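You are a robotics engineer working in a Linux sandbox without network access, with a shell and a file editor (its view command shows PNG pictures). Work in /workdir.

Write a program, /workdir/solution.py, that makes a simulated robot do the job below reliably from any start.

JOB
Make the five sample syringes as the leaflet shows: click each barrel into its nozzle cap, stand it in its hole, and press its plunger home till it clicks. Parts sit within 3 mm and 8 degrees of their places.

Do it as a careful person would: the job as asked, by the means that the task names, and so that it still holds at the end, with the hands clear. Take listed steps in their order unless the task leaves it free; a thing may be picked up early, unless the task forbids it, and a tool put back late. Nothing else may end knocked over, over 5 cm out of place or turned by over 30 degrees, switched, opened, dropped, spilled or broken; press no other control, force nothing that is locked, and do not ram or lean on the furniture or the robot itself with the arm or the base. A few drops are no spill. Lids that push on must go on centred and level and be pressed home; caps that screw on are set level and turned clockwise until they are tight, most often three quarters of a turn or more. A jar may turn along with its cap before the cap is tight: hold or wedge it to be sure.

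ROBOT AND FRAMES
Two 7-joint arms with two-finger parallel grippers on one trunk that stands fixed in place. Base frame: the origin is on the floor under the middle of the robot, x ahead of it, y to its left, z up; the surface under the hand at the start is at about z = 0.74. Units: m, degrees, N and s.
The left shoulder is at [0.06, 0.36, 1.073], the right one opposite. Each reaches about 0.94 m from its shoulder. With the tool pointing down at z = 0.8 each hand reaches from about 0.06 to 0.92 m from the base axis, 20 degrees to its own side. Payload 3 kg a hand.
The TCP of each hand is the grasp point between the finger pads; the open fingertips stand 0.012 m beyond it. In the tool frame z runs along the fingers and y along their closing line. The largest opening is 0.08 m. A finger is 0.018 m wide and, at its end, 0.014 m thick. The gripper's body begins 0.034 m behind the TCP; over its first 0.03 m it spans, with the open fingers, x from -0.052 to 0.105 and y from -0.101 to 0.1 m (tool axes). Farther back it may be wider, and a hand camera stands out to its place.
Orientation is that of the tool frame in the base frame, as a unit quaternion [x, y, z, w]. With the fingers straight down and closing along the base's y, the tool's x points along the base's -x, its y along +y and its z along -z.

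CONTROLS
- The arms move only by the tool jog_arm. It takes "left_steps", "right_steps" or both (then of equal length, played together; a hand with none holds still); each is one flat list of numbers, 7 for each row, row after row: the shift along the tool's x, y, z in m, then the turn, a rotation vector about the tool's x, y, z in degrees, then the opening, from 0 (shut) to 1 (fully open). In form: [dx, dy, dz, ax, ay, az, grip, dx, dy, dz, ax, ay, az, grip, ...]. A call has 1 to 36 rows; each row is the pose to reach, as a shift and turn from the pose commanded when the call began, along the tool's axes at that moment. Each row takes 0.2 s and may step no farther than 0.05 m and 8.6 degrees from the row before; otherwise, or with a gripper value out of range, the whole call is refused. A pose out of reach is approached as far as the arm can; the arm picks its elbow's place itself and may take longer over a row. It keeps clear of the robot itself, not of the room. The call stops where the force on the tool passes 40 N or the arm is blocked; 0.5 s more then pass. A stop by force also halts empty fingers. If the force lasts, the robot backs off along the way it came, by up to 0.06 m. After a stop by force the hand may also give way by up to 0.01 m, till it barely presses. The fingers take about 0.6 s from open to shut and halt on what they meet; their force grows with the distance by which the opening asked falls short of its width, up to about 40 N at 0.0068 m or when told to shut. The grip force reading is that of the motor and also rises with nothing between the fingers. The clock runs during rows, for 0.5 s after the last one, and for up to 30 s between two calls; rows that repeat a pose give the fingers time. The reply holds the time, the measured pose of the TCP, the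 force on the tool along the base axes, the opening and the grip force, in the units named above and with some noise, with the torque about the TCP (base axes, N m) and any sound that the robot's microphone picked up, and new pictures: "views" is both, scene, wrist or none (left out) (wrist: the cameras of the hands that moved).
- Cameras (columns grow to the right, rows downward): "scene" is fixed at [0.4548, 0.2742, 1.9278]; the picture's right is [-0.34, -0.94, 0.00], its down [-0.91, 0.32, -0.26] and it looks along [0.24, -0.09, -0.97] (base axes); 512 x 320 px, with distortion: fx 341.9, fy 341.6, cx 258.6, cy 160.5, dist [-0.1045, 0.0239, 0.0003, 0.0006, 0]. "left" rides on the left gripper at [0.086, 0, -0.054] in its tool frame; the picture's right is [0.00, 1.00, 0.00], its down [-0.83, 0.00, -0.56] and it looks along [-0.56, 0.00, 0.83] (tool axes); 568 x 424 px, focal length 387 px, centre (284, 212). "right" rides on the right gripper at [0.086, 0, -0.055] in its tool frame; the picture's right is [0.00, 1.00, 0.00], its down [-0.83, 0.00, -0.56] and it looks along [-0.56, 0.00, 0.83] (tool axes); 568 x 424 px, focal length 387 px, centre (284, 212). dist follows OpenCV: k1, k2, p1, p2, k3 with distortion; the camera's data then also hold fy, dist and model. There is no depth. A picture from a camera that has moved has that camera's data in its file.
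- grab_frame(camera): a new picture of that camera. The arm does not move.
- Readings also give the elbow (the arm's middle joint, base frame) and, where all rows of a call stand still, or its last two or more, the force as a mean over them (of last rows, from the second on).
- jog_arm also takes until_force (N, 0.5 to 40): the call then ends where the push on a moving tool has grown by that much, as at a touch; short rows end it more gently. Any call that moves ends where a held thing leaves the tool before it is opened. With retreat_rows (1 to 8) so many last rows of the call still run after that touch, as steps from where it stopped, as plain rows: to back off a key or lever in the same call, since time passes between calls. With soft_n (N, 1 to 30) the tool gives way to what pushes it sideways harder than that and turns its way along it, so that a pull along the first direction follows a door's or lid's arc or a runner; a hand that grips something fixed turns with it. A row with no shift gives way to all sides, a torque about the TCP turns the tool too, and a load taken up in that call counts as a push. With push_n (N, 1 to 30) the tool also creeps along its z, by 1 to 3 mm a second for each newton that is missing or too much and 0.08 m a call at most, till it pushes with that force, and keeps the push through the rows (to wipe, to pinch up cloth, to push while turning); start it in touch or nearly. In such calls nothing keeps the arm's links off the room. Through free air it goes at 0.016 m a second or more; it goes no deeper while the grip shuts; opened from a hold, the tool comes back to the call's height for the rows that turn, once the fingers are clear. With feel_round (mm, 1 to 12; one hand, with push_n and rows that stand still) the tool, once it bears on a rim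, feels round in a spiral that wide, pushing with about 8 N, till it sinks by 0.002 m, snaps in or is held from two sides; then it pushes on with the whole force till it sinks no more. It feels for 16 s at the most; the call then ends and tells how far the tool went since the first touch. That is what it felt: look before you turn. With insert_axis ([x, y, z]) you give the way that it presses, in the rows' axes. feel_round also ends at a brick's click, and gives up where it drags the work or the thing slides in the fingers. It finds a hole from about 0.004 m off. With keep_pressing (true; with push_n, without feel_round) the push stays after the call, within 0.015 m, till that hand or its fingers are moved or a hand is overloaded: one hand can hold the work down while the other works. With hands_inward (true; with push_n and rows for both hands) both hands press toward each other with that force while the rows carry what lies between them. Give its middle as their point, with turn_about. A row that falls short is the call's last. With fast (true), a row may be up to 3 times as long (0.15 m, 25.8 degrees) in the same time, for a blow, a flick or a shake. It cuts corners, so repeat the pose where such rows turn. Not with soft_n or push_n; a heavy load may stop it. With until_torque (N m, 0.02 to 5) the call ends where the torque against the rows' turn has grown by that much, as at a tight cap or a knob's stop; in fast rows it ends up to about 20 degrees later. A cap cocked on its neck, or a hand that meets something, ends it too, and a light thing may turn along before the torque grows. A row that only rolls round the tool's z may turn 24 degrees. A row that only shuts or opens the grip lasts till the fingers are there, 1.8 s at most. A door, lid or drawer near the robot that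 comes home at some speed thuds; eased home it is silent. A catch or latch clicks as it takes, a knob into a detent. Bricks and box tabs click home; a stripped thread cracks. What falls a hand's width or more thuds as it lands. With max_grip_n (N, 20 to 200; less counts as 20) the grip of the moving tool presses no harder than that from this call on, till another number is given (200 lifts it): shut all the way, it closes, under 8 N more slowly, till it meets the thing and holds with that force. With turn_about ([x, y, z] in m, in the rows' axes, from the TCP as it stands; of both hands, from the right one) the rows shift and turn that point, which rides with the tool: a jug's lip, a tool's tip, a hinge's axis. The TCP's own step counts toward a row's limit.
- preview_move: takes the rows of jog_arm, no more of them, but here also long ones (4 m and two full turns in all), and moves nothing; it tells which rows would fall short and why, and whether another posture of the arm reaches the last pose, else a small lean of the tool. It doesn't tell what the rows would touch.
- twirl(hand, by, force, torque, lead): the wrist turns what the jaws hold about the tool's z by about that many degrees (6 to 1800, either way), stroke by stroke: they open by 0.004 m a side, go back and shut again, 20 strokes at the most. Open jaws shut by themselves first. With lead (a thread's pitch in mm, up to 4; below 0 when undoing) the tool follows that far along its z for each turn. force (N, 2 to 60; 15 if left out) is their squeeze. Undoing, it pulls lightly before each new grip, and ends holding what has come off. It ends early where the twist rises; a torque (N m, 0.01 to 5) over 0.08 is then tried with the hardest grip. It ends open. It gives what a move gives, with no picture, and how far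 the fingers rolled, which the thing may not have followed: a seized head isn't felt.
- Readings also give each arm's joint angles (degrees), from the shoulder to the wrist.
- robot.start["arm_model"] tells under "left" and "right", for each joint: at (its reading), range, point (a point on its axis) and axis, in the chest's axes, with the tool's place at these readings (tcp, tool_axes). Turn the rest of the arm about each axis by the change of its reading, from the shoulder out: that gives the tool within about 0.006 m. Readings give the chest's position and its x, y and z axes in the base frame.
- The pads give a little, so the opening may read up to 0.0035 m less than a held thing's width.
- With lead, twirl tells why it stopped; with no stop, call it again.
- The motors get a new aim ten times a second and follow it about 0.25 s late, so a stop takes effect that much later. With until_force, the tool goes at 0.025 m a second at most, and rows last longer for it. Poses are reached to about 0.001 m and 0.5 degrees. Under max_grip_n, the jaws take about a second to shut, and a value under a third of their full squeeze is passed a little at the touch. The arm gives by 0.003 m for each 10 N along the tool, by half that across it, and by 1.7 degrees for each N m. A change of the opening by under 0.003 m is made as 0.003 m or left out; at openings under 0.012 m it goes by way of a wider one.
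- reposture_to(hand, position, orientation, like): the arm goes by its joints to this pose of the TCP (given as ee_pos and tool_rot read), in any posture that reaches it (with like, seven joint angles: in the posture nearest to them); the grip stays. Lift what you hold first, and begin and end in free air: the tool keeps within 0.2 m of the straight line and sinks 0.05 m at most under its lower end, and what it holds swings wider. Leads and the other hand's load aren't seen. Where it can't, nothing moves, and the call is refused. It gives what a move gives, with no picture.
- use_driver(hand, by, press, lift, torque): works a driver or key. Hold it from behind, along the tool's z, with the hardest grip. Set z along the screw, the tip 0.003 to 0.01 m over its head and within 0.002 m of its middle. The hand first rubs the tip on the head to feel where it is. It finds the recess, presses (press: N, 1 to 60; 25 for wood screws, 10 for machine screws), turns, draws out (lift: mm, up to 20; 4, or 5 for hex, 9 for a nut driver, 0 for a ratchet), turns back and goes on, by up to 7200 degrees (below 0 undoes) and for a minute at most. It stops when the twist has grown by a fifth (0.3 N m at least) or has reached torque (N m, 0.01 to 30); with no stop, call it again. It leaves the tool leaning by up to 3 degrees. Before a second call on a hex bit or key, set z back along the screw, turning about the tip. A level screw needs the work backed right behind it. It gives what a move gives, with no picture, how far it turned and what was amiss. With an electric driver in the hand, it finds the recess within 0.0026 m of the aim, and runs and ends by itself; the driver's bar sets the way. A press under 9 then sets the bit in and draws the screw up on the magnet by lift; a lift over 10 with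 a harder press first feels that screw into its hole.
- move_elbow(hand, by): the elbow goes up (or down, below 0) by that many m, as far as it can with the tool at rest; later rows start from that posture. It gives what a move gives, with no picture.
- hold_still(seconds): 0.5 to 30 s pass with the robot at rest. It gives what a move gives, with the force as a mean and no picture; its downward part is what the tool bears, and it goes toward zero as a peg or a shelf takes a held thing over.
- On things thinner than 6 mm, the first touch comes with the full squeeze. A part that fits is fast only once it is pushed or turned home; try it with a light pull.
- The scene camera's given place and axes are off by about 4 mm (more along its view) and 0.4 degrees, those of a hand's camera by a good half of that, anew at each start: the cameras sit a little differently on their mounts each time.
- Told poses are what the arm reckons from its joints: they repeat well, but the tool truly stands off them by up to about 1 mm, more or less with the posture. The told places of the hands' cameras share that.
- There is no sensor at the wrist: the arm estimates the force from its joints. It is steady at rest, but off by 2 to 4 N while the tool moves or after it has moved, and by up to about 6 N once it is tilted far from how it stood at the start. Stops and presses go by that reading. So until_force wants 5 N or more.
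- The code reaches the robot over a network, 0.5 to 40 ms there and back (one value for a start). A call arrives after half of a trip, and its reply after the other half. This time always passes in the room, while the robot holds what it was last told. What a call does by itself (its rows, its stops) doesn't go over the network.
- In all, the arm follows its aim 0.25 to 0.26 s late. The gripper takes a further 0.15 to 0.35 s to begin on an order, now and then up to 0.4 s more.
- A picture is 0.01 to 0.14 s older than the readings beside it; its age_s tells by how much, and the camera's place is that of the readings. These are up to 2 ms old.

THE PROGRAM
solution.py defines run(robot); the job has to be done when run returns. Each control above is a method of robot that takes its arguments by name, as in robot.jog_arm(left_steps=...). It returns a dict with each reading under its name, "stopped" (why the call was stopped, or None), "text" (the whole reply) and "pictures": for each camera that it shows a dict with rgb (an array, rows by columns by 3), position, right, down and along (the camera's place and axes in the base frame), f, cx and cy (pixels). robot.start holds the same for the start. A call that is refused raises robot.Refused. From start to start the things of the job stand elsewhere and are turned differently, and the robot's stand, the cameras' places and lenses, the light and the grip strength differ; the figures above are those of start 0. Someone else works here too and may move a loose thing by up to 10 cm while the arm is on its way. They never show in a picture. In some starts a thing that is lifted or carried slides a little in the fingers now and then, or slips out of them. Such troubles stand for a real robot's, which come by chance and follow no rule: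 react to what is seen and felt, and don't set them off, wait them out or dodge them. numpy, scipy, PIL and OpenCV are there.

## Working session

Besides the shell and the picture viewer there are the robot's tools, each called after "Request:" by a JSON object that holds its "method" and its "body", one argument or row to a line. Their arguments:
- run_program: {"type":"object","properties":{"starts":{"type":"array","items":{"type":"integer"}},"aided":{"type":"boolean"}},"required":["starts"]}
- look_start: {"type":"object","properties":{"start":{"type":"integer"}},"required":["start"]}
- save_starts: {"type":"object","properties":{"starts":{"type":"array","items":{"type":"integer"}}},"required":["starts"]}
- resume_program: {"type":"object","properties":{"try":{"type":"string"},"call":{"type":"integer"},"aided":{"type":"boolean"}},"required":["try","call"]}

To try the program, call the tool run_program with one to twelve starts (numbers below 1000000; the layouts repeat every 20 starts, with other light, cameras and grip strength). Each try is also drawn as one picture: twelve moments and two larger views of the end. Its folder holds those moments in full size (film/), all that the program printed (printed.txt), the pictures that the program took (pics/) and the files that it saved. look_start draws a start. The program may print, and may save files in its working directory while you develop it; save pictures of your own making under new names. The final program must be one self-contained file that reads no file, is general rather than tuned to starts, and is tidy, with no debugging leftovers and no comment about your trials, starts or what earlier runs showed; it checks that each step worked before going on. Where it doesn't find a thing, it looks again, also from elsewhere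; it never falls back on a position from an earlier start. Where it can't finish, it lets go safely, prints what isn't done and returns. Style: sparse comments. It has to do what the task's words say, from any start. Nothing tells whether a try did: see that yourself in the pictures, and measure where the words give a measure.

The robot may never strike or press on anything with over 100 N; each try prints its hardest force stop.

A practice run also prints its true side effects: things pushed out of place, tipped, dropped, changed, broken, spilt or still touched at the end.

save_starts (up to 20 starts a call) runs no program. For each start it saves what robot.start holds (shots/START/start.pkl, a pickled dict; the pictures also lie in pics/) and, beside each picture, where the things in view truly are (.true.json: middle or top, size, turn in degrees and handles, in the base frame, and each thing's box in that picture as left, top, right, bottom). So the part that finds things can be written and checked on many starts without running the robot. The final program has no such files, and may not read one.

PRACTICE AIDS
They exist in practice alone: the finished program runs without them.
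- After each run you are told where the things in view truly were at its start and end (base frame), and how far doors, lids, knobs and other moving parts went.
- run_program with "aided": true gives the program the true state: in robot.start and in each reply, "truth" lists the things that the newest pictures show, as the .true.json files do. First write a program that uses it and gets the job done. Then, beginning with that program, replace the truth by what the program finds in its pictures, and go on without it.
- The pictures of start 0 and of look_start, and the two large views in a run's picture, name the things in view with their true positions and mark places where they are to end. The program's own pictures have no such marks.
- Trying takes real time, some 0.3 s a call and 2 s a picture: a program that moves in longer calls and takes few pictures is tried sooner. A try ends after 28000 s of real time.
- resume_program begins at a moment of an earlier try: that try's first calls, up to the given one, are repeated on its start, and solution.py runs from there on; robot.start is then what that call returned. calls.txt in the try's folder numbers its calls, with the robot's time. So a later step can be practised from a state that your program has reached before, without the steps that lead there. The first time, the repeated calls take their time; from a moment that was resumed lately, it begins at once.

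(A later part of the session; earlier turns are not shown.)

```bash
cd /workdir && ls && wc -l src/*.py && cat src/a_model.py
```

```text
base.py
dev.py
e1.py
e2.py
e3.py
e4.py
e5.py
geo.py
lay.py
meas.py
mont.py
mounts0.pkl
pics
runs
shots
solution.py
src
start0
summ.py
t1.py
tfind.py
tplan.py
tr.py
view
xb.py
  232 src/a_model.py
  260 src/b_vision.py
  225 src/b_wfind.py
  119 src/c_arm.py
  319 src/d_plan.py
 1155 total
"""Assembles five sample syringes with two arms, guided by the hand cameras."""
import copy
import functools
import itertools

import cv2
import numpy as np
from scipy.sparse.csgraph import dijkstra
from scipy.spatial.transform import Rotation

MM = 1e-3
TABLE_Z = 0.74
UP = np.array([0.0, 0.0, 1.0])
HANDS = ("left", "right")
SIZES = ("5 ml", "10 ml", "20 ml", "30 ml", "60 ml")

# Surfaces: the five size colours come first. Each has a tint (RGB over its largest channel) and a brightness.
WHITE, GREY, DARK, HOLE, TABLE, PAPER, ROBOT = range(5, 12)
LOOKS = np.array([[1, .30, .31, .62], [.22, .47, 1, .65], [1, .83, .27, .75], [.35, 1, .58, .5], [1, .5, .22, .75],
                  [.93, .94, 1, .92], [.92, .92, 1, .5], [.88, .9, 1, .32], [.88, .9, 1, .08], [.57, .75, 1, .5],
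                  [1, 1, .95, .5], [.95, .95, 1, .6]])
LABELS = np.array([0, 1, 2, 3, 4, WHITE, WHITE, DARK, DARK, TABLE, WHITE, WHITE])
CORNER, CELL = np.array([0.42, -0.86]), 4 * MM

BARREL_L = np.array([78, 104, 110, 118, 136]) * MM
BODY_R = np.array([7.2, 8.9, 11.0, 12.8, 15.3]) * MM
FLANGE_R = BODY_R + 4.9 * MM
NOZZLE_R = np.array([1.75, 2.35, 2.95, 3.55, 4.15]) * MM
NOZZLE_L = 12 * MM
CAP_R = np.array([5.85, 6.45, 7.05, 7.65, 8.3]) * MM
CAP_L = 26 * MM
PLUNGER_L = BARREL_L + 1 * MM
PISTON_R = BODY_R - 1.05 * MM
DISC_R = BODY_R + 3 * MM
PITCH = 54 * MM
RACK_H = 64 * MM
CAPPED = 14 * MM  # the nozzle's tip over the foot of its clicked cap
SEATED = 18 * MM  # the same tip over the foot of the rack
PRESSED = 15 * MM  # the foot of the clicked plunger over that tip
TABLE_SPAN = np.array([[-0.22, -0.65], [0.3, 0.65]])  # the bench around the rack, which is bolted to it
LEAFLET_LEAN = 20


def unit(v):
    v = np.asarray(v, float)
    return v / np.maximum(np.linalg.norm(v, axis=-1, keepdims=True), 1e-12)


def spaced(low, high, step):
    return np.linspace(low, high, int(np.ceil((high - low) / step)) + 1)


def turn(rotvec):
    return Rotation.from_rotvec(rotvec).as_matrix()


def about(axis, degrees):
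    return turn(np.asarray(axis, float) * np.radians(degrees))


def heading(degrees):
    return np.array([np.cos(np.radians(degrees)), np.sin(np.radians(degrees)), 0.0])


def frame(z, x=None):
    z = unit(z)
    if x is None:
        x = np.eye(3)[np.argmin(abs(z))]
    x = unit(x - z * (z @ x))
    return np.column_stack([x, np.cross(z, x), z])


def pose(position=(0, 0, 0), rotation=None):
    T = np.eye(4)
    T[:3, 3] = position
    if rotation is not None:
        T[:3, :3] = rotation
    return T


def apply(T, points):
    return np.asarray(points) @ T[:3, :3].T + T[:3, 3]


def local(T, points):
    return (np.asarray(points) - T[:3, 3]) @ T[:3, :3]


def apply_all(poses, points):
    return points @ poses[:, :3, :3].transpose(0, 2, 1) + poses[:, None, :3, 3]


def swing(a, b):
    """The smallest turn that takes the direction a to b."""
    normal = np.cross(a, b)
    return turn(unit(normal) * np.arctan2(np.linalg.norm(normal), a @ b))


def shifted(T, shift):
    T = np.array(T)
    T[..., :3, 3] += shift
    return T


DOWN = frame(-UP, np.array([-1.0, 0, 0]))
CAMERA = pose([0.0856, 0, -0.0546], frame([-0.562, 0, 0.827], np.array([0, 1.0, 0])))
END_FOR_END = pose(UP * (CAP_L + 1.2 * MM), about([1, 0, 0], 180))


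def box(low, high, surface=ROBOT):
    low, high = np.array(low) * MM, np.array(high) * MM
    return (low + high) / 2, (high - low) / 2, surface


class Thing:
    """A rigid body of rods along its z (z0, z1, radius, surface), boxes and holes (x, y, z, radius)."""

    def __init__(self, kind, size=None, rods=(), boxes=(), holes=()):
        self.kind, self.size = kind, size
        self.rods, self.boxes, self.holes = list(rods), list(boxes), list(holes)
        self.T = None
        self.hand = None

    def __str__(self):
        return self.kind if self.size is None else f"{SIZES[self.size]} {self.kind}"

    def at(self, T):
        other = copy.copy(self)
        other.T, other.hand = T, None
        return other

    def world(self, tools):
        return tools[self.hand] @ self.T if self.hand else self.T

    @property
    def top(self):
        return max(z1 for _, z1, _, _ in self.rods)

    @property
    def foot(self):
        return min(z0 for z0, _, _, _ in self.rods)

    @property
    def middle(self):
        return UP * (self.foot + self.top) / 2 if self.rods else self.boxes[0][0]

    @property
    def place(self):
        return apply(self.T, self.middle)

    def below(self, rise):
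        """How far the rods reach below the origin when the axis has that upward part."""
        flat = np.sqrt(np.maximum(1 - rise ** 2, 0))
        return np.max([r * flat - z * rise for z0, z1, r, _ in self.rods for z in (z0, z1)], 0)

    def skin(self, step):
        points = []
        for z0, z1, r, _ in self.rods:
            rings = [(z, r) for z in spaced(z0, z1, step)] + [(z, q) for z in (z0, z1) for q in np.arange(0, r, step)]
            points += [UP * z + q * heading(a) for z, q in rings for a in spaced(0, 360, 57 * step / max(q, 1e-4))[1:]]
        for centre, half, _ in self.boxes:
            cells = np.stack(np.meshgrid(*[spaced(-h, h, step) for h in half]), -1).reshape(-1, 3)
            points += list(centre + cells[(abs(cells) > half - 1e-6).any(1)])
        return np.array(points)

    def distance(self, points):
        """The distance of points from the thing, below zero inside it."""
        p = local(self.T, points)
        across = np.hypot(p[..., 0], p[..., 1])
        gaps = [np.stack([across - r, abs(p[..., 2] - (z0 + z1) / 2) - (z1 - z0) / 2], -1) for z0, z1, r, _ in self.rods]
        gaps += [abs(p - centre) - half for centre, half, _ in self.boxes]
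        return np.min([np.linalg.norm(np.maximum(g, 0), axis=-1) + np.minimum(g.max(-1), 0) for g in gaps], 0)


def make_barrel(i):
    top, r = BARREL_L[i], BODY_R[i]
    return Thing("barrel", i, rods=[(0.3 * MM, 12.35 * MM, NOZZLE_R[i], WHITE), (12.35 * MM, top - 14.5 * MM, r, WHITE),
                                    (top - 14.5 * MM, top - 5.4 * MM, r, i), (top - 5.4 * MM, top - 3.5 * MM, r, WHITE),
                                    (top - 3.5 * MM, top - 0.6 * MM, FLANGE_R[i], WHITE)])


def make_cap(i):
    return Thing("cap", i, rods=[(1.4 * MM, CAP_L - 0.2 * MM, CAP_R[i], i)], holes=[(0, 0, CAP_L - 1.15 * MM, CAP_R[i] - 3.65 * MM)])


def make_plunger(i):
    top = PLUNGER_L[i]
    return Thing("plunger", i, rods=[(1.6 * MM, 8 * MM, PISTON_R[i], i), (8 * MM, top - 3.5 * MM, 0.82 * PISTON_R[i], WHITE),
                                     (top - 3.5 * MM, top - 0.9 * MM, DISC_R[i], i)])


def make_rack():
    labels = [box((-30.1, 88 - 54 * i, 2), (-29, 128 - 54 * i, 18), i) for i in range(5)]
    posts = [box((-4.5, y - 4.5, 20), (4.5, y + 4.5, 67.5), ROBOT) for y in (-140, 140)]
    return Thing("rack", boxes=[box((-30, -150, 0), (30, 150, 20), GREY), box((-24, -150, 58), (24, 150, 64), GREY),
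                                box((-15, -170, 0), (15, 170, 4), GREY)] + labels + posts,
                 holes=[(0, (2 - i) * PITCH, 17 * MM, CAP_R[i] + 0.53 * MM) for i in range(5)])


def make_holder(kind, length, width, height, radii):
    return Thing(kind, boxes=[box((-width / 2, -length / 2, 0), (width / 2, length / 2, height), DARK)],
                 holes=[(0, (k - 2) * PITCH, (height - 0.8) * MM, r) for k, r in enumerate(radii)])


def make_holders():
    return [make_holder("cap holder", 260, 70, 18, CAP_R[[1, 4, 0, 2, 3]] + 0.7 * MM),
            make_holder("barrel holder", 270, 60, 36, BODY_R[[2, 0, 4, 3, 1]] + 0.9 * MM),
            make_holder("plunger holder", 270, 60, 34, PISTON_R[[1, 3, 4, 0, 2]] + 0.8 * MM)]


def make_leaflet():
    """The front sheet of the leaflet's stand, which leans back by LEAFLET_LEAN."""
    return Thing("leaflet", boxes=[box((0, -210, 0), (2, 210, 281), PAPER)])


def make_hand(width):
    half = width / 2 / MM
    boxes = [box((-22, -102, -62), (22, 102, -34)), box((-32, -104, -128), (32, 105, -62)),
             box((-75, -75, -150), (0, 0, -108)), box((-52, -17, -77), (-20, 17, -42)),
             box((78, -14, -80), (114, 14, -44)), box((20, -8, -98), (90, 8, -62))]
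    for side, (x, y0, y1, z0, z1) in itertools.product((1, -1), ((9, 0, 14.5, 0, 12), (9, 0, 20, -13, 0), (11, 7, 26, -34, -13))):
        low, high = sorted([side * (half + y0), side * (half + y1)])
        boxes.append(box((-x, low, z0), (x, high, z1)))
    return Thing("hand", rods=[(-0.29, -0.128, 0.047, ROBOT)], boxes=boxes)


@functools.lru_cache(None)
def hand_skin(millimetres, coarse=1):
    hand = make_hand(millimetres * MM)
    pieces = ((Thing("wrist", rods=hand.rods), 14), (Thing("palm", boxes=hand.boxes[:6]), 9), (Thing("fingers", boxes=hand.boxes[6:]), 4.5))
    points = np.vstack([piece.skin(coarse * step * MM) for piece, step in pieces])
    return points[hand.at(np.eye(4)).distance(points) > -0.5 * MM]
```

```bash
cd /workdir && cat src/b_vision.py
```

```text
def features(rgb):
    top = np.maximum(rgb.max(-1, keepdims=True), 1.0)
    return np.concatenate([(rgb + 6) / (top + 6), 0.45 * np.log((top + 6) / 255)], -1)


NOMINAL = np.column_stack([LOOKS[:, :3], 0.45 * np.log(LOOKS[:, 3])])


def classify(rgb):
    """Labels each pixel as a size colour, TABLE, WHITE or DARK, judged against the table around it."""
    h, s, v = cv2.split(cv2.cvtColor(cv2.GaussianBlur(rgb, (0, 0), 0.7) / 255, cv2.COLOR_RGB2HSV))
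    table = (abs(h - 216) < 10) & (s > 0.3) & (s < 0.54)
    sums = cv2.resize(np.dstack([s * table, v * table, table]), None, fx=0.125, fy=0.125, interpolation=cv2.INTER_AREA)
    sums = cv2.GaussianBlur(sums, (0, 0), 5) + 0.02 * sums.mean((0, 1)) + 1e-4 * np.array([0.42, 0.5, 1])
    table_s, table_v = cv2.split(cv2.resize(sums[..., :2] / sums[..., 2:], h.shape[::-1]))
    labels = np.where(v > 0.83 * table_v, WHITE, DARK).astype(np.uint8)
    lit = v > 0.25 * table_v
    labels[lit & (abs(h - 218) < 14) & (s > 0.27)] = TABLE
    vivid = (s > table_s + 0.13) | ((s > table_s + 0.03) & (s * v > 1.55 * table_s * table_v))
    for size, (hue, spread, strong) in enumerate(((356, 14, s > 0.38), (223, 12, vivid), (53, 15, s > 0.3),
                                                  (145, 30, s > 0.3), (24, 14, s > 0.35))):
        labels[lit & (abs((h - hue + 180) % 360 - 180) < spread) & strong] = size
    return labels


class Camera:
    """A hand camera: its place in the tool frame, refined as it works, and its white balance from the open pads."""

    def __init__(self, hand, picture):
        self.hand, self.mount = hand, CAMERA.copy()
        pads = picture["rgb"][335:385, np.r_[75:125, 445:495]].reshape(-1, 3)
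        cast = pads[pads.max(1) < 245].sum(0) + 1.0
        self.gain = cast.max() / cast


class View:
    """A hand camera's picture with the tool poses and finger openings at its time."""

    def __init__(self, camera, picture, tools, widths):
        self.camera, self.hand, self.tools, self.widths = camera, camera.hand, dict(tools), dict(widths)
        self.rgb = np.minimum(picture["rgb"] * camera.gain, 255).astype(np.float32)
        self.f = picture["f"]
        self.centre = np.array([picture["cx"], picture["cy"]]) - 0.5
        self.offset = np.zeros(3)
        self.surfaces = classify(self.rgb)

    @property
    def T(self):
        return shifted(self.tools[self.hand] @ self.camera.mount, self.offset)

    @property
    def eye(self):
        return self.T[:3, 3]

    def project(self, points):
        q = local(self.T, points)
        return q[..., :2] / np.maximum(q[..., 2:], 1e-3) * self.f + self.centre

    def rays(self, uv):
        q = (np.asarray(uv, float) - self.centre) / self.f
        return unit(np.concatenate([q, np.ones_like(q[..., :1])], -1) @ self.T[:3, :3].T)

    def surface_at(self, uv):
        u, v = np.moveaxis(np.clip(np.rint(uv), 0, np.array(self.surfaces.shape[::-1]) - 1).astype(int), -1, 0)
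        return self.surfaces[v, u]

    def shows(self, uv, border=4):
        """Tells which pixels lie in the picture and clear of the camera's own fingers."""
        rows, columns = self.rgb.shape[:2]
        u, v = uv[..., 0], uv[..., 1]
        gap = self.widths[self.hand] / 2
        inner = (gap - 2.5 * MM) * self.f / 0.108 - border
        outer = (gap + 18 * MM) * self.f / 0.098 + border + 1.1 * np.maximum(v - 320, 0)
        aside = abs(u - self.centre[0])
        fingers = (v > 302 - border) & (aside > inner) & (aside < outer)
        return (u > border) & (u < columns - 1 - border) & (v > border) & (v < rows - 1 - border) & ~fingers


def sample(image, uv):
    flat = np.asarray(uv, np.float32).reshape(-1, 1, 2)
    parts = [cv2.remap(image, flat[k:k + 30000], None, cv2.INTER_LINEAR, borderMode=cv2.BORDER_REPLICATE)
             for k in range(0, len(flat), 30000)]
    return np.concatenate(parts).reshape(uv.shape[:-1] + image.shape[2:])


def cast(things, tools, eye, rays):
    """Returns, for each ray, the distance, the index of the thing (-1: the table) and the surface it meets."""
    reach = np.where(rays[:, 2] < -1e-3, (TABLE_Z - 4 * MM - eye[2]) / np.minimum(rays[:, 2], -1e-3), 9.0)
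    owner, surface = np.full(len(rays), -1), np.full(len(rays), TABLE)
    for k, thing in enumerate(things):
        T = thing.world(tools)
        o, d = local(T, eye), rays @ T[:3, :3]
        d = np.where(abs(d) < 1e-9, 1e-9, d)
        spans = []
        if thing.rods:
            a, b = (d[:, :2] ** 2).sum(1), d[:, :2] @ o[:2]
        for z0, z1, r, s in thing.rods:
            square = b * b - a * (o[:2] @ o[:2] - r * r)
            if square.max(initial=-1) > 0:
                root = np.where(square > 0, np.sqrt(abs(square)), -1)
                t0, t1 = (z0 - o[2]) / d[:, 2], (z1 - o[2]) / d[:, 2]
                spans.append((np.maximum((-b - root) / a, np.minimum(t0, t1)),
                              np.minimum((root - b) / a, np.maximum(t0, t1)), s))
        for centre, half, s in thing.boxes:
            middle, extent = (centre - o) / d, half / abs(d)
            spans.append(((middle - extent).max(1), (middle + extent).min(1), s))
        for enter, leave, s in spans:
            hit = (enter < leave) & (enter > 0) & (enter < reach)
            reach[hit], owner[hit], surface[hit] = enter[hit], k, s
    return reach, owner, surface


def outline(thing, eye, step):
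    """Points on the thing's edges and silhouette as seen from `eye` (all in its frame): point, tangent, tag."""
    rows = []

    def add(points, tangents, tag):
        rows.append(np.column_stack([points, np.broadcast_to(tangents, points.shape), np.full(len(points), tag)]))

    def line(a, b, tag, inset, spacing):
        length = np.linalg.norm(b - a)
        t = np.linspace(inset, length - inset, max(1, int(length / spacing))) / length
        add(a + t[:, None] * (b - a), unit(b - a), tag)

    def circle(centre, r, tag):
        a = np.linspace(0, 2 * np.pi, max(10, int(2 * np.pi * r / step)), endpoint=False)
        radial = np.column_stack([np.cos(a), np.sin(a), 0 * a])
        add(centre + r * radial, np.cross(UP, radial), tag)

    away, bearing = np.hypot(*eye[:2]), np.degrees(np.arctan2(eye[1], eye[0]))
    for k, (z0, z1, r, s) in enumerate(thing.rods):
        if thing.kind == "plunger" and s == WHITE:
            continue
        circle(UP * z0, r, 10 * k)
        circle(UP * z1, r, 10 * k + 1)
        if away > r and z1 - z0 > 2.8 * MM:
            for side in (1, -1):
                radial = r * heading(bearing + side * np.degrees(np.arccos(r / away)))
                line(radial + UP * z0, radial + UP * z1, 10 * k + 2, 1.3 * MM, step)
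    for k, (centre, half, _) in enumerate(thing.boxes):
        for axis, a, b in itertools.product(range(3), (1, -1), (1, -1)):
            if half[axis] > 2.5 * MM:
                line(centre + half * np.roll([-1, a, b], axis), centre + half * np.roll([1, a, b], axis), 100 + k,
                     1.5 * MM, step * (3 if half[axis] > 0.05 else 1))
    for k, (x, y, z, r) in enumerate(thing.holes):
        if eye[2] > z + 0.3 * np.hypot(eye[0] - x, eye[1] - y):
            circle(np.array([x, y, z]), r, -1 - k)
    rows = np.vstack(rows)
    return rows[:, :3], rows[:, 3:6], rows[:, 6].astype(int)


def match_edges(view, thing, others, reach):
    """Finds the thing's visible edges within `reach` pixels of where its pose puts them."""
    T, eye = thing.world(view.tools), view.eye
    distance = max(np.linalg.norm(T[:3, 3] - eye), 0.1)
    own, tangents, tags = outline(thing, local(T, eye), 3.5 * distance / view.f)
    points = apply(T, own)
    uv = view.project(points)
    keep = view.shows(uv, reach + 2)
    if not keep.any():
        return None
    own, points, tangents, tags, uv = own[keep], points[keep], tangents[keep] @ T[:3, :3].T, tags[keep], uv[keep]
    along = unit(view.project(points + 1e-4 * tangents) - uv)
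    normal = along[:, ::-1] * [1, -1]
    scene = [thing] + [o for o in others if o is not thing]
    depth, owner, surface = (x.reshape(4, -1) for x in cast(
        scene, view.tools, eye, view.rays(np.vstack([uv + t * normal for t in (-0.5, 0.5, -2, 2)]))))
    span = np.linalg.norm(points - eye, axis=1)
    hidden = (depth[:2] < span - np.where(owner[:2] == 0, 0.02, 0.002)).any(0) | (depth[:2] < span - 0.003).all(0)
    for k in np.unique(tags[tags < 0]):
        rim = tags == k
        inward = ((view.project(apply(T, thing.holes[-1 - k][:3])) - uv[rim]) * normal[rim]).sum(1) > 0
        for side in (0, 2):
            surface[side + inward, np.flatnonzero(rim)] = HOLE
    contrast = NOMINAL[surface[1]] - NOMINAL[surface[0]]
    contrast[tags < 0, :3] = 0
    keep = (~hidden & (owner[:2] == 0).any(0) & (np.linalg.norm(contrast, axis=1) > 0.15)
            & (surface[:2] == surface[2:]).all(0) & (surface != ROBOT).all(0))
    if not keep.any():
        return None
    own, tags, uv, along, normal, contrast = (x[keep] for x in (own, tags, uv, along, normal, contrast))
    surface = surface[:2, keep]

    t = np.arange(-2 * int(reach) - 6, 2 * int(reach) + 7) / 2
    grid = uv[:, None, None] + t[:, None, None] * normal[:, None, None] + np.array([-1, 0, 1])[:, None] * along[:, None, None]
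    rgb = sample(view.rgb, grid).mean(2)
    look = features(rgb)
    before, after = (look[:, 1:-11] + look[:, 3:-9]) / 2, (look[:, 9:-3] + look[:, 11:-1]) / 2
    strength = np.einsum("ntk,nk->nt", look[:, 8:-4] - look[:, 4:-8] + after - before, unit(contrast)) / 2
    stray = sum(((side[..., :3] - NOMINAL[s, None, :3]) ** 2).sum(-1) * (s <= WHITE)[:, None]
                for side, s in zip((before, after), surface))
    merit = strength * np.exp(-stray / 0.5) * np.exp(-0.35 * (t[6:-6] / reach) ** 2)
    rows, best = np.arange(len(uv)), merit.argmax(1)
    found = (merit[rows, best] > 0.07) & (best > 0) & (best < merit.shape[1] - 1)
    near = rgb[rows[:, None], best[:, None] + np.arange(13)]
    level = np.einsum("ntk,nk->nt", near, unit(near[:, 9:12].mean(1) - near[:, 1:4].mean(1)))
    slope = level[:, 2:] - level[:, :-2]
    peak = 2 + slope[:, 2:-2].argmax(1)
    weight = np.maximum(slope - 0.4 * slope[rows, peak, None], 0) * (abs(np.arange(11) - peak[:, None]) <= 3) + 1e-9
    shift = t[6 + best] + ((weight * np.arange(11)).sum(1) / weight.sum(1) - 5) / 2
    bright = np.clip((near[:, 9:12].mean((1, 2)) - near[:, 1:4].mean((1, 2))) / 100, -1, 1)
    return dict(own=own[found], normal=normal[found], uv=(uv + shift[:, None] * normal)[found], tags=tags[found],
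                weight=np.minimum(merit[rows, best] / 0.25, 1)[found], bright=bright[found], expected=len(uv))


def fit(free, views, others=(), reaches=(6, 3, 2), mounts=None, drift=0.0):
    """Fits poses to the edges in the views.

    `free` maps each thing to the spread allowed for its shift and turn along the base axes (the tool's if it is
    held); `mounts` does so for the cameras, and `drift` lets each view shift. Returns, for each thing, the share
    of its expected edge that was met in each view, and how much was expected.
    """
    things = list(free)
    cameras = list({v.hand: v.camera for v in views}.values()) if mounts is not None else []
    first_view = 6 * len(things) + 6 * len(cameras)
    spread = np.concatenate([free[t] for t in things] + [mounts] * len(cameras) + [[drift] * 3 + [0.3]] * len(views)) + 1e-7
    total = np.zeros(len(spread))
    for reach in reaches:
        matches = [(i, j, match_edges(v, t, others, reach)) for i, t in enumerate(things) for j, v in enumerate(views)]
        matches = [m for m in matches if m[2]]
        for scale in (reach / 2, reach / 3, reach / 4, reach / 4):
            H, g = np.diag(spread ** -2.0), total / spread ** 2
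            for i, j, m in matches:
                thing, view = things[i], views[j]
                T, C = thing.world(view.tools), view.T
                points = apply(T, m["own"])
                q = local(C, points)
                at = first_view + 4 * j
                m["miss"] = ((view.project(points) - m["uv"]) * m["normal"]).sum(1) + total[at + 3] * m["bright"]
                pull = view.f / q[:, 2:] * np.column_stack([m["normal"], -(m["normal"] * q[:, :2]).sum(1) / q[:, 2]])
                push = pull @ C[:3, :3].T
                m["push"] = push @ T[:3, :3]
                carrier = view.tools[thing.hand] if thing.hand else pose(thing.place)
                axes, pivot = carrier[:3, :3], carrier[:3, 3]
                J = [push @ axes, np.cross(points - pivot, push) @ axes, -push, m["bright"]]
                index = [*range(6 * i, 6 * i + 6), *range(at, at + 4)]
                if cameras:
                    J += [-pull, -np.cross(q, pull)]
                    start = 6 * (len(things) + cameras.index(view.camera))
                    index += range(start, start + 6)
                J = np.column_stack(J)
                w = m["weight"] / (1 + (m["miss"] / scale) ** 2) ** 2 / 0.8 ** 2
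                H[np.ix_(index, index)] += J.T @ (J * w[:, None])
                g[index] += J.T @ (w * m["miss"])
            step = -spread * np.linalg.solve(H * np.outer(spread, spread), g * spread)
            total += step
            for thing, s in zip(things, step[:6 * len(things)].reshape(-1, 6)):
                pivot = np.zeros(3) if thing.hand else thing.place
                thing.T = pose(pivot + s[:3], turn(s[3:])) @ shifted(thing.T, -pivot)
            for camera, s in zip(cameras, step[6 * len(things):first_view].reshape(-1, 6)):
                camera.mount = camera.mount @ pose(s[:3], turn(s[3:]))
            for view, s in zip(views, step[first_view:].reshape(-1, 4)):
                view.offset = view.offset + s[:3]
    met = {t: np.zeros((2, len(views))) for t in things}
    for i, j, m in matches:
        met[things[i]][:, j] = (abs(m["miss"]) < 1).sum(), m["expected"]
    fit.matches = matches
    return met
```

```bash
cd /workdir && cat src/b_wfind.py src/c_arm.py
```

```text
def presence(thing, views, others):
    """For the thing's coloured and its plain parts: the pixels that speak for it, and those that could."""
    counts = np.zeros((2, 2))
    others = [o for o in others if o is not thing]
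    skin = thing.skin(0.02)
    for view in views:
        uv = view.project(apply(thing.world(view.tools), skin))
        if not view.shows(uv).any():
            continue
        low, high = np.maximum(uv.min(0) - 5, 0), np.minimum(uv.max(0) + 5, view.surfaces.shape[::-1])
        step = max(1, np.sqrt(np.prod(high - low) / 2000))
        uv = np.stack(np.meshgrid(*[np.arange(a, b, step) for a, b in zip(low, high)]), -1).reshape(-1, 2)
        depth, owner, own = cast([thing], view.tools, view.eye, view.rays(uv))
        uv, depth, own = (x[(owner == 0) & view.shows(uv)] for x in (uv, depth, LABELS[own]))
        behind, _, other = cast(others, view.tools, view.eye, view.rays(uv))
        seen, other = view.surface_at(uv), LABELS[other]
        telling = (depth < behind) & (own != other)
        agrees = (seen == own) | (np.isin(seen, (WHITE, DARK)) & (own >= WHITE) & (seen != other))
        for k, part in enumerate((own < WHITE, own >= WHITE)):
            counts[:, k] += step ** 2 * np.array([(telling & part & agrees).sum(), (telling & part).sum()])
    return counts


def share(hits, total, doubt, guess=0.0):
    return (hits + guess * doubt) / (total + doubt)


def overhead(views, height, masks):
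    """Averages picture masks on a level plane: a grid of CELL from CORNER, 0.5 where no view shows it."""
    cells = np.dstack([np.indices((190, 430)).transpose(1, 2, 0) * CELL + CORNER, np.full((190, 430), TABLE_Z + height)])
    total, count = 0.5e-3, 1e-3
    for view in views:
        uv = view.project(cells)
        shown = view.shows(uv)[..., None]
        layers = cv2.blur(np.dstack(masks(view)).astype(np.float32), (3, 3))
        total, count = total + np.atleast_3d(sample(layers, uv)) * shown, count + shown
    return (total / count).astype(np.float32)


def fixture_masks(view):
    value = cv2.blur(view.rgb.max(-1), (3, 3))
    holes = value < 0.55 * cv2.morphologyEx(value, cv2.MORPH_CLOSE, np.ones((45, 45)))
    return view.surfaces != TABLE, view.surfaces == DARK, holes & (view.surfaces == DARK)


def fixture_template(thing, yaw):
    """Weights for the layers of fixture_masks around a fixture that is turned by `yaw`."""
    x, y = np.moveaxis((np.indices((131, 131)).transpose(1, 2, 0) - 65) * CELL @ about(UP, yaw)[:2, :2], -1, 0)

    def block(half_x, half_y, shift=0.0):
        return np.clip(np.minimum(half_x - abs(x - shift), half_y - abs(y)) / CELL + 0.5, 0, 1)

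    def mean(mask):
        return mask / mask.sum()

    if thing.kind == "leaflet":
        sheet = block(0.035, 0.21, 0.035)
        edge = mean(block(0.006, 0.21, 0.006)) - mean(block(0.006, 0.21, -0.006))
        ends = mean(block(0.012, 0.25, 0.012) - block(0.012, 0.22, 0.012))
        return [mean(sheet) + edge - 0.5 * ends, 0 * x, 0 * x]
    half = thing.boxes[1 if thing.kind == "rack" else 0][1]
    face = block(half[0], half[1])
    rim = mean(block(half[0] + 0.016, half[1] + 0.016) - face)
    if thing.kind == "rack":
        return [1.5 * mean(face) - 1.5 * rim, -0.7 * mean(face), -mean(face)]
    holes = sum(np.clip((r - np.hypot(x - hx, y - hy)) / CELL + 0.5, 0, 1) for hx, hy, _, r in thing.holes)
    return [0.5 * mean(face) - 0.5 * rim, 0.3 * mean(face), (2 * holes - face) / holes.sum()]


def find_fixture(thing, views, others):
    """Finds the rack, a holder or the leaflet by its look from above; returns the pose or None."""
    height = {"leaflet": 0, "rack": RACK_H}.get(thing.kind, 2 * thing.boxes[0][1][2])
    layers = overhead(views, height, fixture_masks)
    lean = about([0, 1, 0], LEAFLET_LEAN * (thing.kind == "leaflet"))
    guesses = []
    for yaw in np.arange(-180, 180, 4) if "holder" in thing.kind else np.arange(-45, 46, 3):
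        score = sum(cv2.filter2D(layers[..., k], -1, w.astype(np.float32)) for k, w in enumerate(fixture_template(thing, yaw)))
        for _ in range(2):
            i, j = np.unravel_index(score.argmax(), score.shape)
            T = pose([*(CORNER + CELL * np.array([i, j])), TABLE_Z], about(UP, yaw) @ lean)
            if all(o.distance(T[:3, 3] + 0.01 * UP) > 0 for o in others if o.boxes):
                guesses.append((score[i, j], T))
            score[max(i - 10, 0):i + 10, max(j - 25, 0):j + 25] = -9
    results = []
    for T in distinct(guesses, np.array([[0, 0.13, 0], [0, -0.13, 0]]), 0.03, 3):
        trial = thing.at(T)
        met = fit({trial: [0.006, 0.006, 0, 0, 0, 0.05]}, views, others, (9, 5, 3, 2), drift=0.002)[trial]
        results.append((share(*met.sum(1), 40), trial.T))
    quality, T = max(results, key=lambda r: r[0], default=(0, None))
    find_fixture.q = sorted([r[0] for r in results])[::-1]
    return T if quality > 0.4 else None


def distinct(guesses, marks, apart, count):
    """The best poses among (score, pose) pairs that put the marks in different places."""
    chosen = []
    for _, T in sorted(guesses, key=lambda g: -g[0]):
        if len(chosen) < count and all(abs(apply(T, marks) - apply(C, marks)).max() > apart for C in chosen):
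            chosen.append(T)
    return chosen


def colour_spots(size, views, others):
    """Points at which rays through patches of a size's colour meet, apart from those on known things."""
    eyes, rays = [], []
    for view in views:
        _, _, stats, centres = cv2.connectedComponentsWithStats((view.surfaces == size).astype(np.uint8))
        found = view.rays(centres[1:][(stats[1:, 4] >= 7) & view.shows(centres[1:])])
        rays += list(found)
        eyes += [view.eye] * len(found)
    if len(rays) < 2:
        return []
    eyes, rays = np.array(eyes), np.array(rays)
    a, b = np.triu_indices(len(rays), 1)
    base, normal = eyes[b] - eyes[a], np.cross(rays[a], rays[b])
    sine2 = np.maximum((normal ** 2).sum(1), 1e-9)
    ends = [eyes[k] + rays[k] * ((np.cross(base, rays[m]) * normal).sum(1) / sine2)[:, None] for k, m in ((a, b), (b, a))]
    points = (ends[0] + ends[1]) / 2
    keep = ((np.linalg.norm(ends[0] - ends[1], axis=1) < 0.011) & (sine2 > 0.015) & (np.linalg.norm(base, axis=1) > 0.02)
            & (points[:, 2] > TABLE_Z - 0.01) & (points[:, 2] < TABLE_Z + 0.2))
    for other in others:
        keep &= other.distance(points) > (0.02 if other.kind == "leaflet" else 0.003 if other.size == size else -0.004)
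    points, spots = points[keep], []
    while len(points) and len(spots) < 25:
        near = np.linalg.norm(points[:, None] - points, axis=2) < 0.011
        group = near[near.sum(1).argmax()]
        spots.append(np.median(points[group], 0))
        points = points[~group]
    return spots


def resting_rise(part):
    """The upward part of the axis of a part that lies on the table."""
    rises = np.linspace(-0.15, 0.15, 301)
    return rises[np.argmin(part.below(rises) + rises * part.middle[2])]


def part_guesses(part, spot, views, others):
    """Scored poses that put the part's topmost coloured piece on the spot: upright, lying or leaning."""
    mark = max((z0 + z1) / 2 for z0, z1, _, s in part.rods if s == part.size)
    rest = resting_rise(part)
    slants = [(rest, 30)] if part.kind == "cap" else [(rest, 4)] + [(r, 6) for r in np.sin(np.radians(np.arange(-36, 85, 6)))]
    axes = np.array([UP, -UP] + [heading(a) * np.sqrt(1 - r * r) + r * UP for r, step in slants for a in range(0, 360, step)])
    origins = spot - mark * axes
    air = origins[:, 2] - part.below(axes[:, 2]) - TABLE_Z
    settled = ((abs(axes[:, 2]) == 1) | (axes[:, 2] == rest)) & (abs(air) < 0.012)
    probes = origins[:, None] + axes[:, None] * np.linspace(part.foot + 0.002, part.top - 0.002, 10)[:, None]
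    worth = np.full(ROBOT + 1, 0.4)
    worth[[TABLE, WHITE, part.size]] = 0, 0.3 if part.kind == "cap" else 0.9, 1
    total, count = np.zeros(probes.shape[:2]), np.zeros(probes.shape[:2])
    for view in views:
        if view.shows(view.project(spot), -100):
            uv = view.project(probes)
            shown = view.shows(uv)
            total, count = total + worth[view.surface_at(uv)] * shown, count + shown
    score = share(total, count, 0.3, 0.5).mean(1) + 0.1 * settled + 0.3 * settled * (axes[:, 2] == 1)
    possible = settled | ((air > -0.008) & (air < 0.07))
    for other in others:
        if other.distance(spot) < 0.15:
            possible &= other.distance(probes[:, 3:]).min(1) > -0.003
    origins[:, 2] -= air * settled
    best = [k for k in np.argsort(-score) if possible[k]]
    return [(score[k], pose(origins[k], frame(axes[k]))) for k in best[:12]]


def find_part(part, views, others):
    """Finds a barrel, cap or plunger from its colour; returns the pose or None."""
    results = []
    ends = UP * np.array([[part.foot], [part.top]])
    groups = [part_guesses(part, spot, views, others) for spot in colour_spots(part.size, views, others)]
    for guesses in sorted(filter(None, groups), key=lambda g: -g[0][0])[:8]:
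        for T in distinct([g for g in guesses if g[0] > 0.5], ends, 0.005 if part.kind == "cap" else 0.012, 5):
            trial = part.at(T)
            near = [v for v in views if v.shows(v.project(apply(T, ends))).any()]
            around = [o for o in others if o.distance(trial.place) < 0.15]
            if share(*presence(trial, near, around), 10, 0.3)[0] < 0.12:
                continue
            met = fit({trial: [0.004] * 3 + [0.08] * 3}, near, around, (7, 4, 2, 2), drift=0.0004)[trial]
            colour, plain = share(*presence(trial, near, around), 20, np.array([0.3, 1]))
            results.append((colour * plain * share(*met.sum(1), 6), trial.T))
        if results and max(r[0] for r in results) > 0.5:
            break
    quality, T = max(results, key=lambda r: r[0], default=(0, None))
    find_part.q = [quality] + sorted([r[0] for r in results if abs(r[1] - T)[:3, 2:].max() > 0.1])[::-1][:2]
    if quality < 0.25:
        return None
    found = part.at(T)
    if part.kind == "cap" and bore_votes(found, views, others) < 0:
        found.T = T @ END_FOR_END
    return settle(found)


def bore_votes(cap, views, others):
    """Above zero if the views show the dark bore at the cap's top, below zero if at its foot."""
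    votes = 0.0
    for view, (z, sign) in itertools.product(views, ((cap.top, 1), (cap.foot, -1))):
        points = apply(cap.T, [UP * z] + [UP * z + 0.82 * CAP_R[cap.size] * heading(a) for a in range(0, 360, 45)])
        facing, uv = sign * unit(view.eye - points[0]) @ cap.T[:3, 2], view.project(points)
        if facing > 0.45 and view.shows(uv).all() and unhidden(points, view.eye, others, view.tools).all():
            value = sample(view.rgb, uv).max(-1)
            votes += sign * facing * np.clip(4 * (0.7 - value[0] / np.median(value[1:])), -1, 1)
    return votes


def unhidden(points, eye, things, tools):
    return cast(things, tools, eye, unit(points - eye))[0] > np.linalg.norm(points - eye, axis=1) - 3 * MM


def settle(part):
    """The part's pose, set exactly onto the table if it stands or lies there."""
    axis, rest = part.T[:3, 2], resting_rise(part)
    if axis[2] > 0.985 and abs(part.T[2, 3] - TABLE_Z) < 2.5 * MM and part.kind != "barrel":
        return pose([*part.place[:2], TABLE_Z])
    flat = lying(part, part.place, np.degrees(np.arctan2(axis[1], axis[0])))
    if abs(axis[2] - rest) * part.top < 2.5 * MM and abs(part.at(flat).place[2] - part.place[2]) < 1.5 * MM:
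        return flat
    return part.T


def lying(part, spot, azimuth):
    rise = resting_rise(part)
    axis = heading(azimuth) * np.sqrt(1 - rise ** 2) + rise * UP
    return pose([*(spot[:2] - axis[:2] * part.middle[2]), TABLE_Z + part.below(rise)], frame(axis))


class Chain:
    """An arm's kinematics for many postures at once; angles in degrees."""

    def __init__(self, model, chest):
        self.home, self.range = np.array(model["at"]), np.array(model["range"])
        self.points, self.axes = apply(chest, model["point"]), unit(model["axis"]) @ chest[:3, :3].T
        self.tool = chest @ pose(model["tcp"], Rotation.from_matrix(np.transpose(model["tool_axes"])).as_matrix())
        self.skew = np.array([np.cross(np.eye(3), a) for a in self.axes])

    def forward(self, q):
        angles = np.radians(np.atleast_2d(q) - self.home)[:, :, None, None]
        n = len(angles)
        R, p = np.broadcast_to(np.eye(3), (n, 3, 3)), np.zeros((n, 3))
        points, axes = np.empty((n, 7, 3)), np.empty((n, 7, 3))
        for j, K in enumerate(self.skew):
            points[:, j], axes[:, j] = R @ self.points[j] + p, R @ self.axes[j]
            R = R @ (np.eye(3) + np.sin(angles[:, j]) * K + (1 - np.cos(angles[:, j])) * (K @ K))
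            p = points[:, j] - R @ self.points[j]
        T = np.tile(np.eye(4), (n, 1, 1))
        T[:, :3, :3], T[:, :3, 3] = R, p
        return T @ self.tool, points, axes

    def solve(self, targets, seeds, margin=4, rounds=30):
        """Returns postures near the seeds, and which of them reach their targets."""
        targets = np.reshape(targets, (-1, 4, 4))
        low, high = self.range[:, 0] + margin, self.range[:, 1] - margin
        low[3] = 28 + margin
        q = np.clip(np.broadcast_to(seeds, (len(targets), 7)), low, high)
        for k in range(rounds):
            T, points, axes = self.forward(q)
            twist = Rotation.from_matrix(targets[:, :3, :3] @ T[:, :3, :3].transpose(0, 2, 1)).as_rotvec()
            error = np.hstack([targets[:, :3, 3] - T[:, :3, 3], 0.25 * twist])
            J = np.concatenate([np.cross(axes, T[:, None, :3, 3] - points), 0.25 * axes], 2)
            relax = np.maximum(low + 20 - q, 0) - np.maximum(q - high + 20, 0)
            relax[:, 2] -= 0.3 * q[:, 2]
            relax = np.radians(relax) * 0.6 * (k < rounds - 6)
            A = J.transpose(0, 2, 1) @ J + 1e-4 * np.eye(6)
            rest = error - np.einsum("njk,nj->nk", J, relax)
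            step = np.degrees(relax + (J @ np.linalg.solve(A, rest[..., None]))[..., 0])
            q = np.clip(q + step / np.maximum(abs(step).max(1, keepdims=True) / 25, 1), low, high)
        return q, np.linalg.norm(error, axis=1) < 0.5 * MM

    def postures(self, targets):
        """Solves each target from several seeds; returns arrays by target and seed."""
        targets = np.reshape(targets, (-1, 4, 4))
        seeds = np.tile([0, 25, 0, 100, 0, 55, self.range[6].mean()], (3, 1))
        seeds[:, 6] += [-110, 0, 110]
        q, good = self.solve(np.repeat(targets, 3, 0), np.tile(seeds, (len(targets), 1)))
        return q.reshape(-1, 3, 7), good.reshape(-1, 3)

    def strain(self, q):
        """A cost for postures near a joint's end, near full stretch or with the elbow swung aside."""
        room = np.minimum(q - self.range[:, 0], self.range[:, 1] - q)
        room[:, 3] = np.minimum(room[:, 3], (q[:, 3] - 25) / 2)
        return 3 * np.exp(-room / 7).sum(1) + abs(q[:, 2]) / 100

    def balls(self, q):
        """Centres and radii of balls around the arm (the first ARM_BALLS) and the hand."""
        T, points, axes = self.forward(q)
        elbow, wrist, across = points[:, 3], points[:, 4], axes[:, 5]
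        back = axes[:, 4] * np.sign(((elbow - wrist) * axes[:, 4]).sum(1, keepdims=True))
        arm = [elbow, wrist + 0.3 * back, wrist + 0.2 * back]
        arm += [wrist + a * back + side * b * across for a, b in ((0.1, 0.05), (0, 0.06)) for side in (1, -1)]
        hand = np.array([[0, 0, 0], [0, .06, -.07], [0, -.06, -.07], [.09, 0, -.06], [0, 0, -.15], [0, 0, -.25]])
        return (np.concatenate([np.stack(arm, 1), apply_all(T, hand)], 1),
                np.array([.1, .07, .08, .06, .06, .065, .065, .06, .06, .06, .035, .075, .06]))


def aimed(target, distance, azimuth, elevation):
    """The tool pose whose camera looks at the target along that azimuth, that far below the level."""
    along = heading(azimuth) * np.cos(np.radians(elevation)) - UP * np.sin(np.radians(elevation))
    return pose(target - distance * along, frame(along, heading(azimuth + 90))) @ np.linalg.inv(CAMERA)


MARGINS = np.array([1, 2, 4, 8, 16, 28]) * MM
MARGIN_COST = np.array([np.inf, 5, 2.2, 0.8, 0.3, 0.1, 0])
ARM_BALLS = 7
SPHERE = unit([d for d in itertools.product((-1, 0, 1), repeat=3) if any(d)])


class Relief:
    """Height maps of things and of the space beside the table, grown by each of MARGINS, in 1 mm cells."""
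    corner, shape = np.array([0.44, -1.0]), np.array([700, 2000])

    def __init__(self, things, sides):
        heights = np.zeros(self.shape, np.float32)
        for thing in things:
            if thing.kind == "plunger" and thing.T[2, 3] < TABLE_Z + 2 * MM:
                thing = thing.at(thing.T)
                thing.rods = [(0, thing.top + 2 * MM, DISC_R[thing.size] + 3 * MM, WHITE)]
            cells = self.cells(apply(thing.T, thing.skin(0.008 if thing.rods else 1)))
            window = tuple(slice(max(a - 3, 0), min(b + 4, n)) for a, b, n in zip(cells.min(0), cells.max(0), self.shape))
            flat = np.moveaxis(np.mgrid[window], 0, -1).reshape(-1, 2) * MM + self.corner
            eye = thing.place + 100 * UP
            rays = unit(np.column_stack([flat, np.full(len(flat), TABLE_Z)]) - eye)
            depth, owner, _ = cast([thing], None, eye, rays)
            heights[window] = np.maximum(heights[window], ((eye[2] + depth * rays[:, 2]) * (owner == 0)).reshape(heights[window].shape))
        y = self.corner[1] + MM * np.arange(self.shape[1])
        heights[:, (y < sides[0]) | (y > sides[1])] = 9
        self.maps = []
        for margin, more in zip(MARGINS, np.rint(np.diff(MARGINS, prepend=0) / MM).astype(int)):
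            for radius in [more] if more < 4 else [4] * (more // 4):
                disc = np.hypot(*np.mgrid[-radius:radius + 1, -radius:radius + 1]) < radius + 0.3
                heights = cv2.dilate(heights, disc.astype(np.uint8))
            self.maps.append(np.maximum(heights + np.float32(margin), np.float32(TABLE_Z + 1 * MM)).ravel())

    def cells(self, points):
        return np.clip(np.rint((points[..., :2] - self.corner) / MM).astype(int), 0, self.shape - 1)

    def rises(self, points):
        """How far each set of points has to rise to keep each margin."""
        index = self.cells(points) @ [self.shape[1], 1]
        return np.stack([(heights[index] - points[..., 2]).max(-1) for heights in self.maps], -1)

    def clears_arm(self, centres, radii):
        points = centres[:, :ARM_BALLS, None] + radii[:ARM_BALLS, None, None] * SPHERE
        return self.rises(points.reshape(len(centres), -1, 3))[:, 3] <= 0
```

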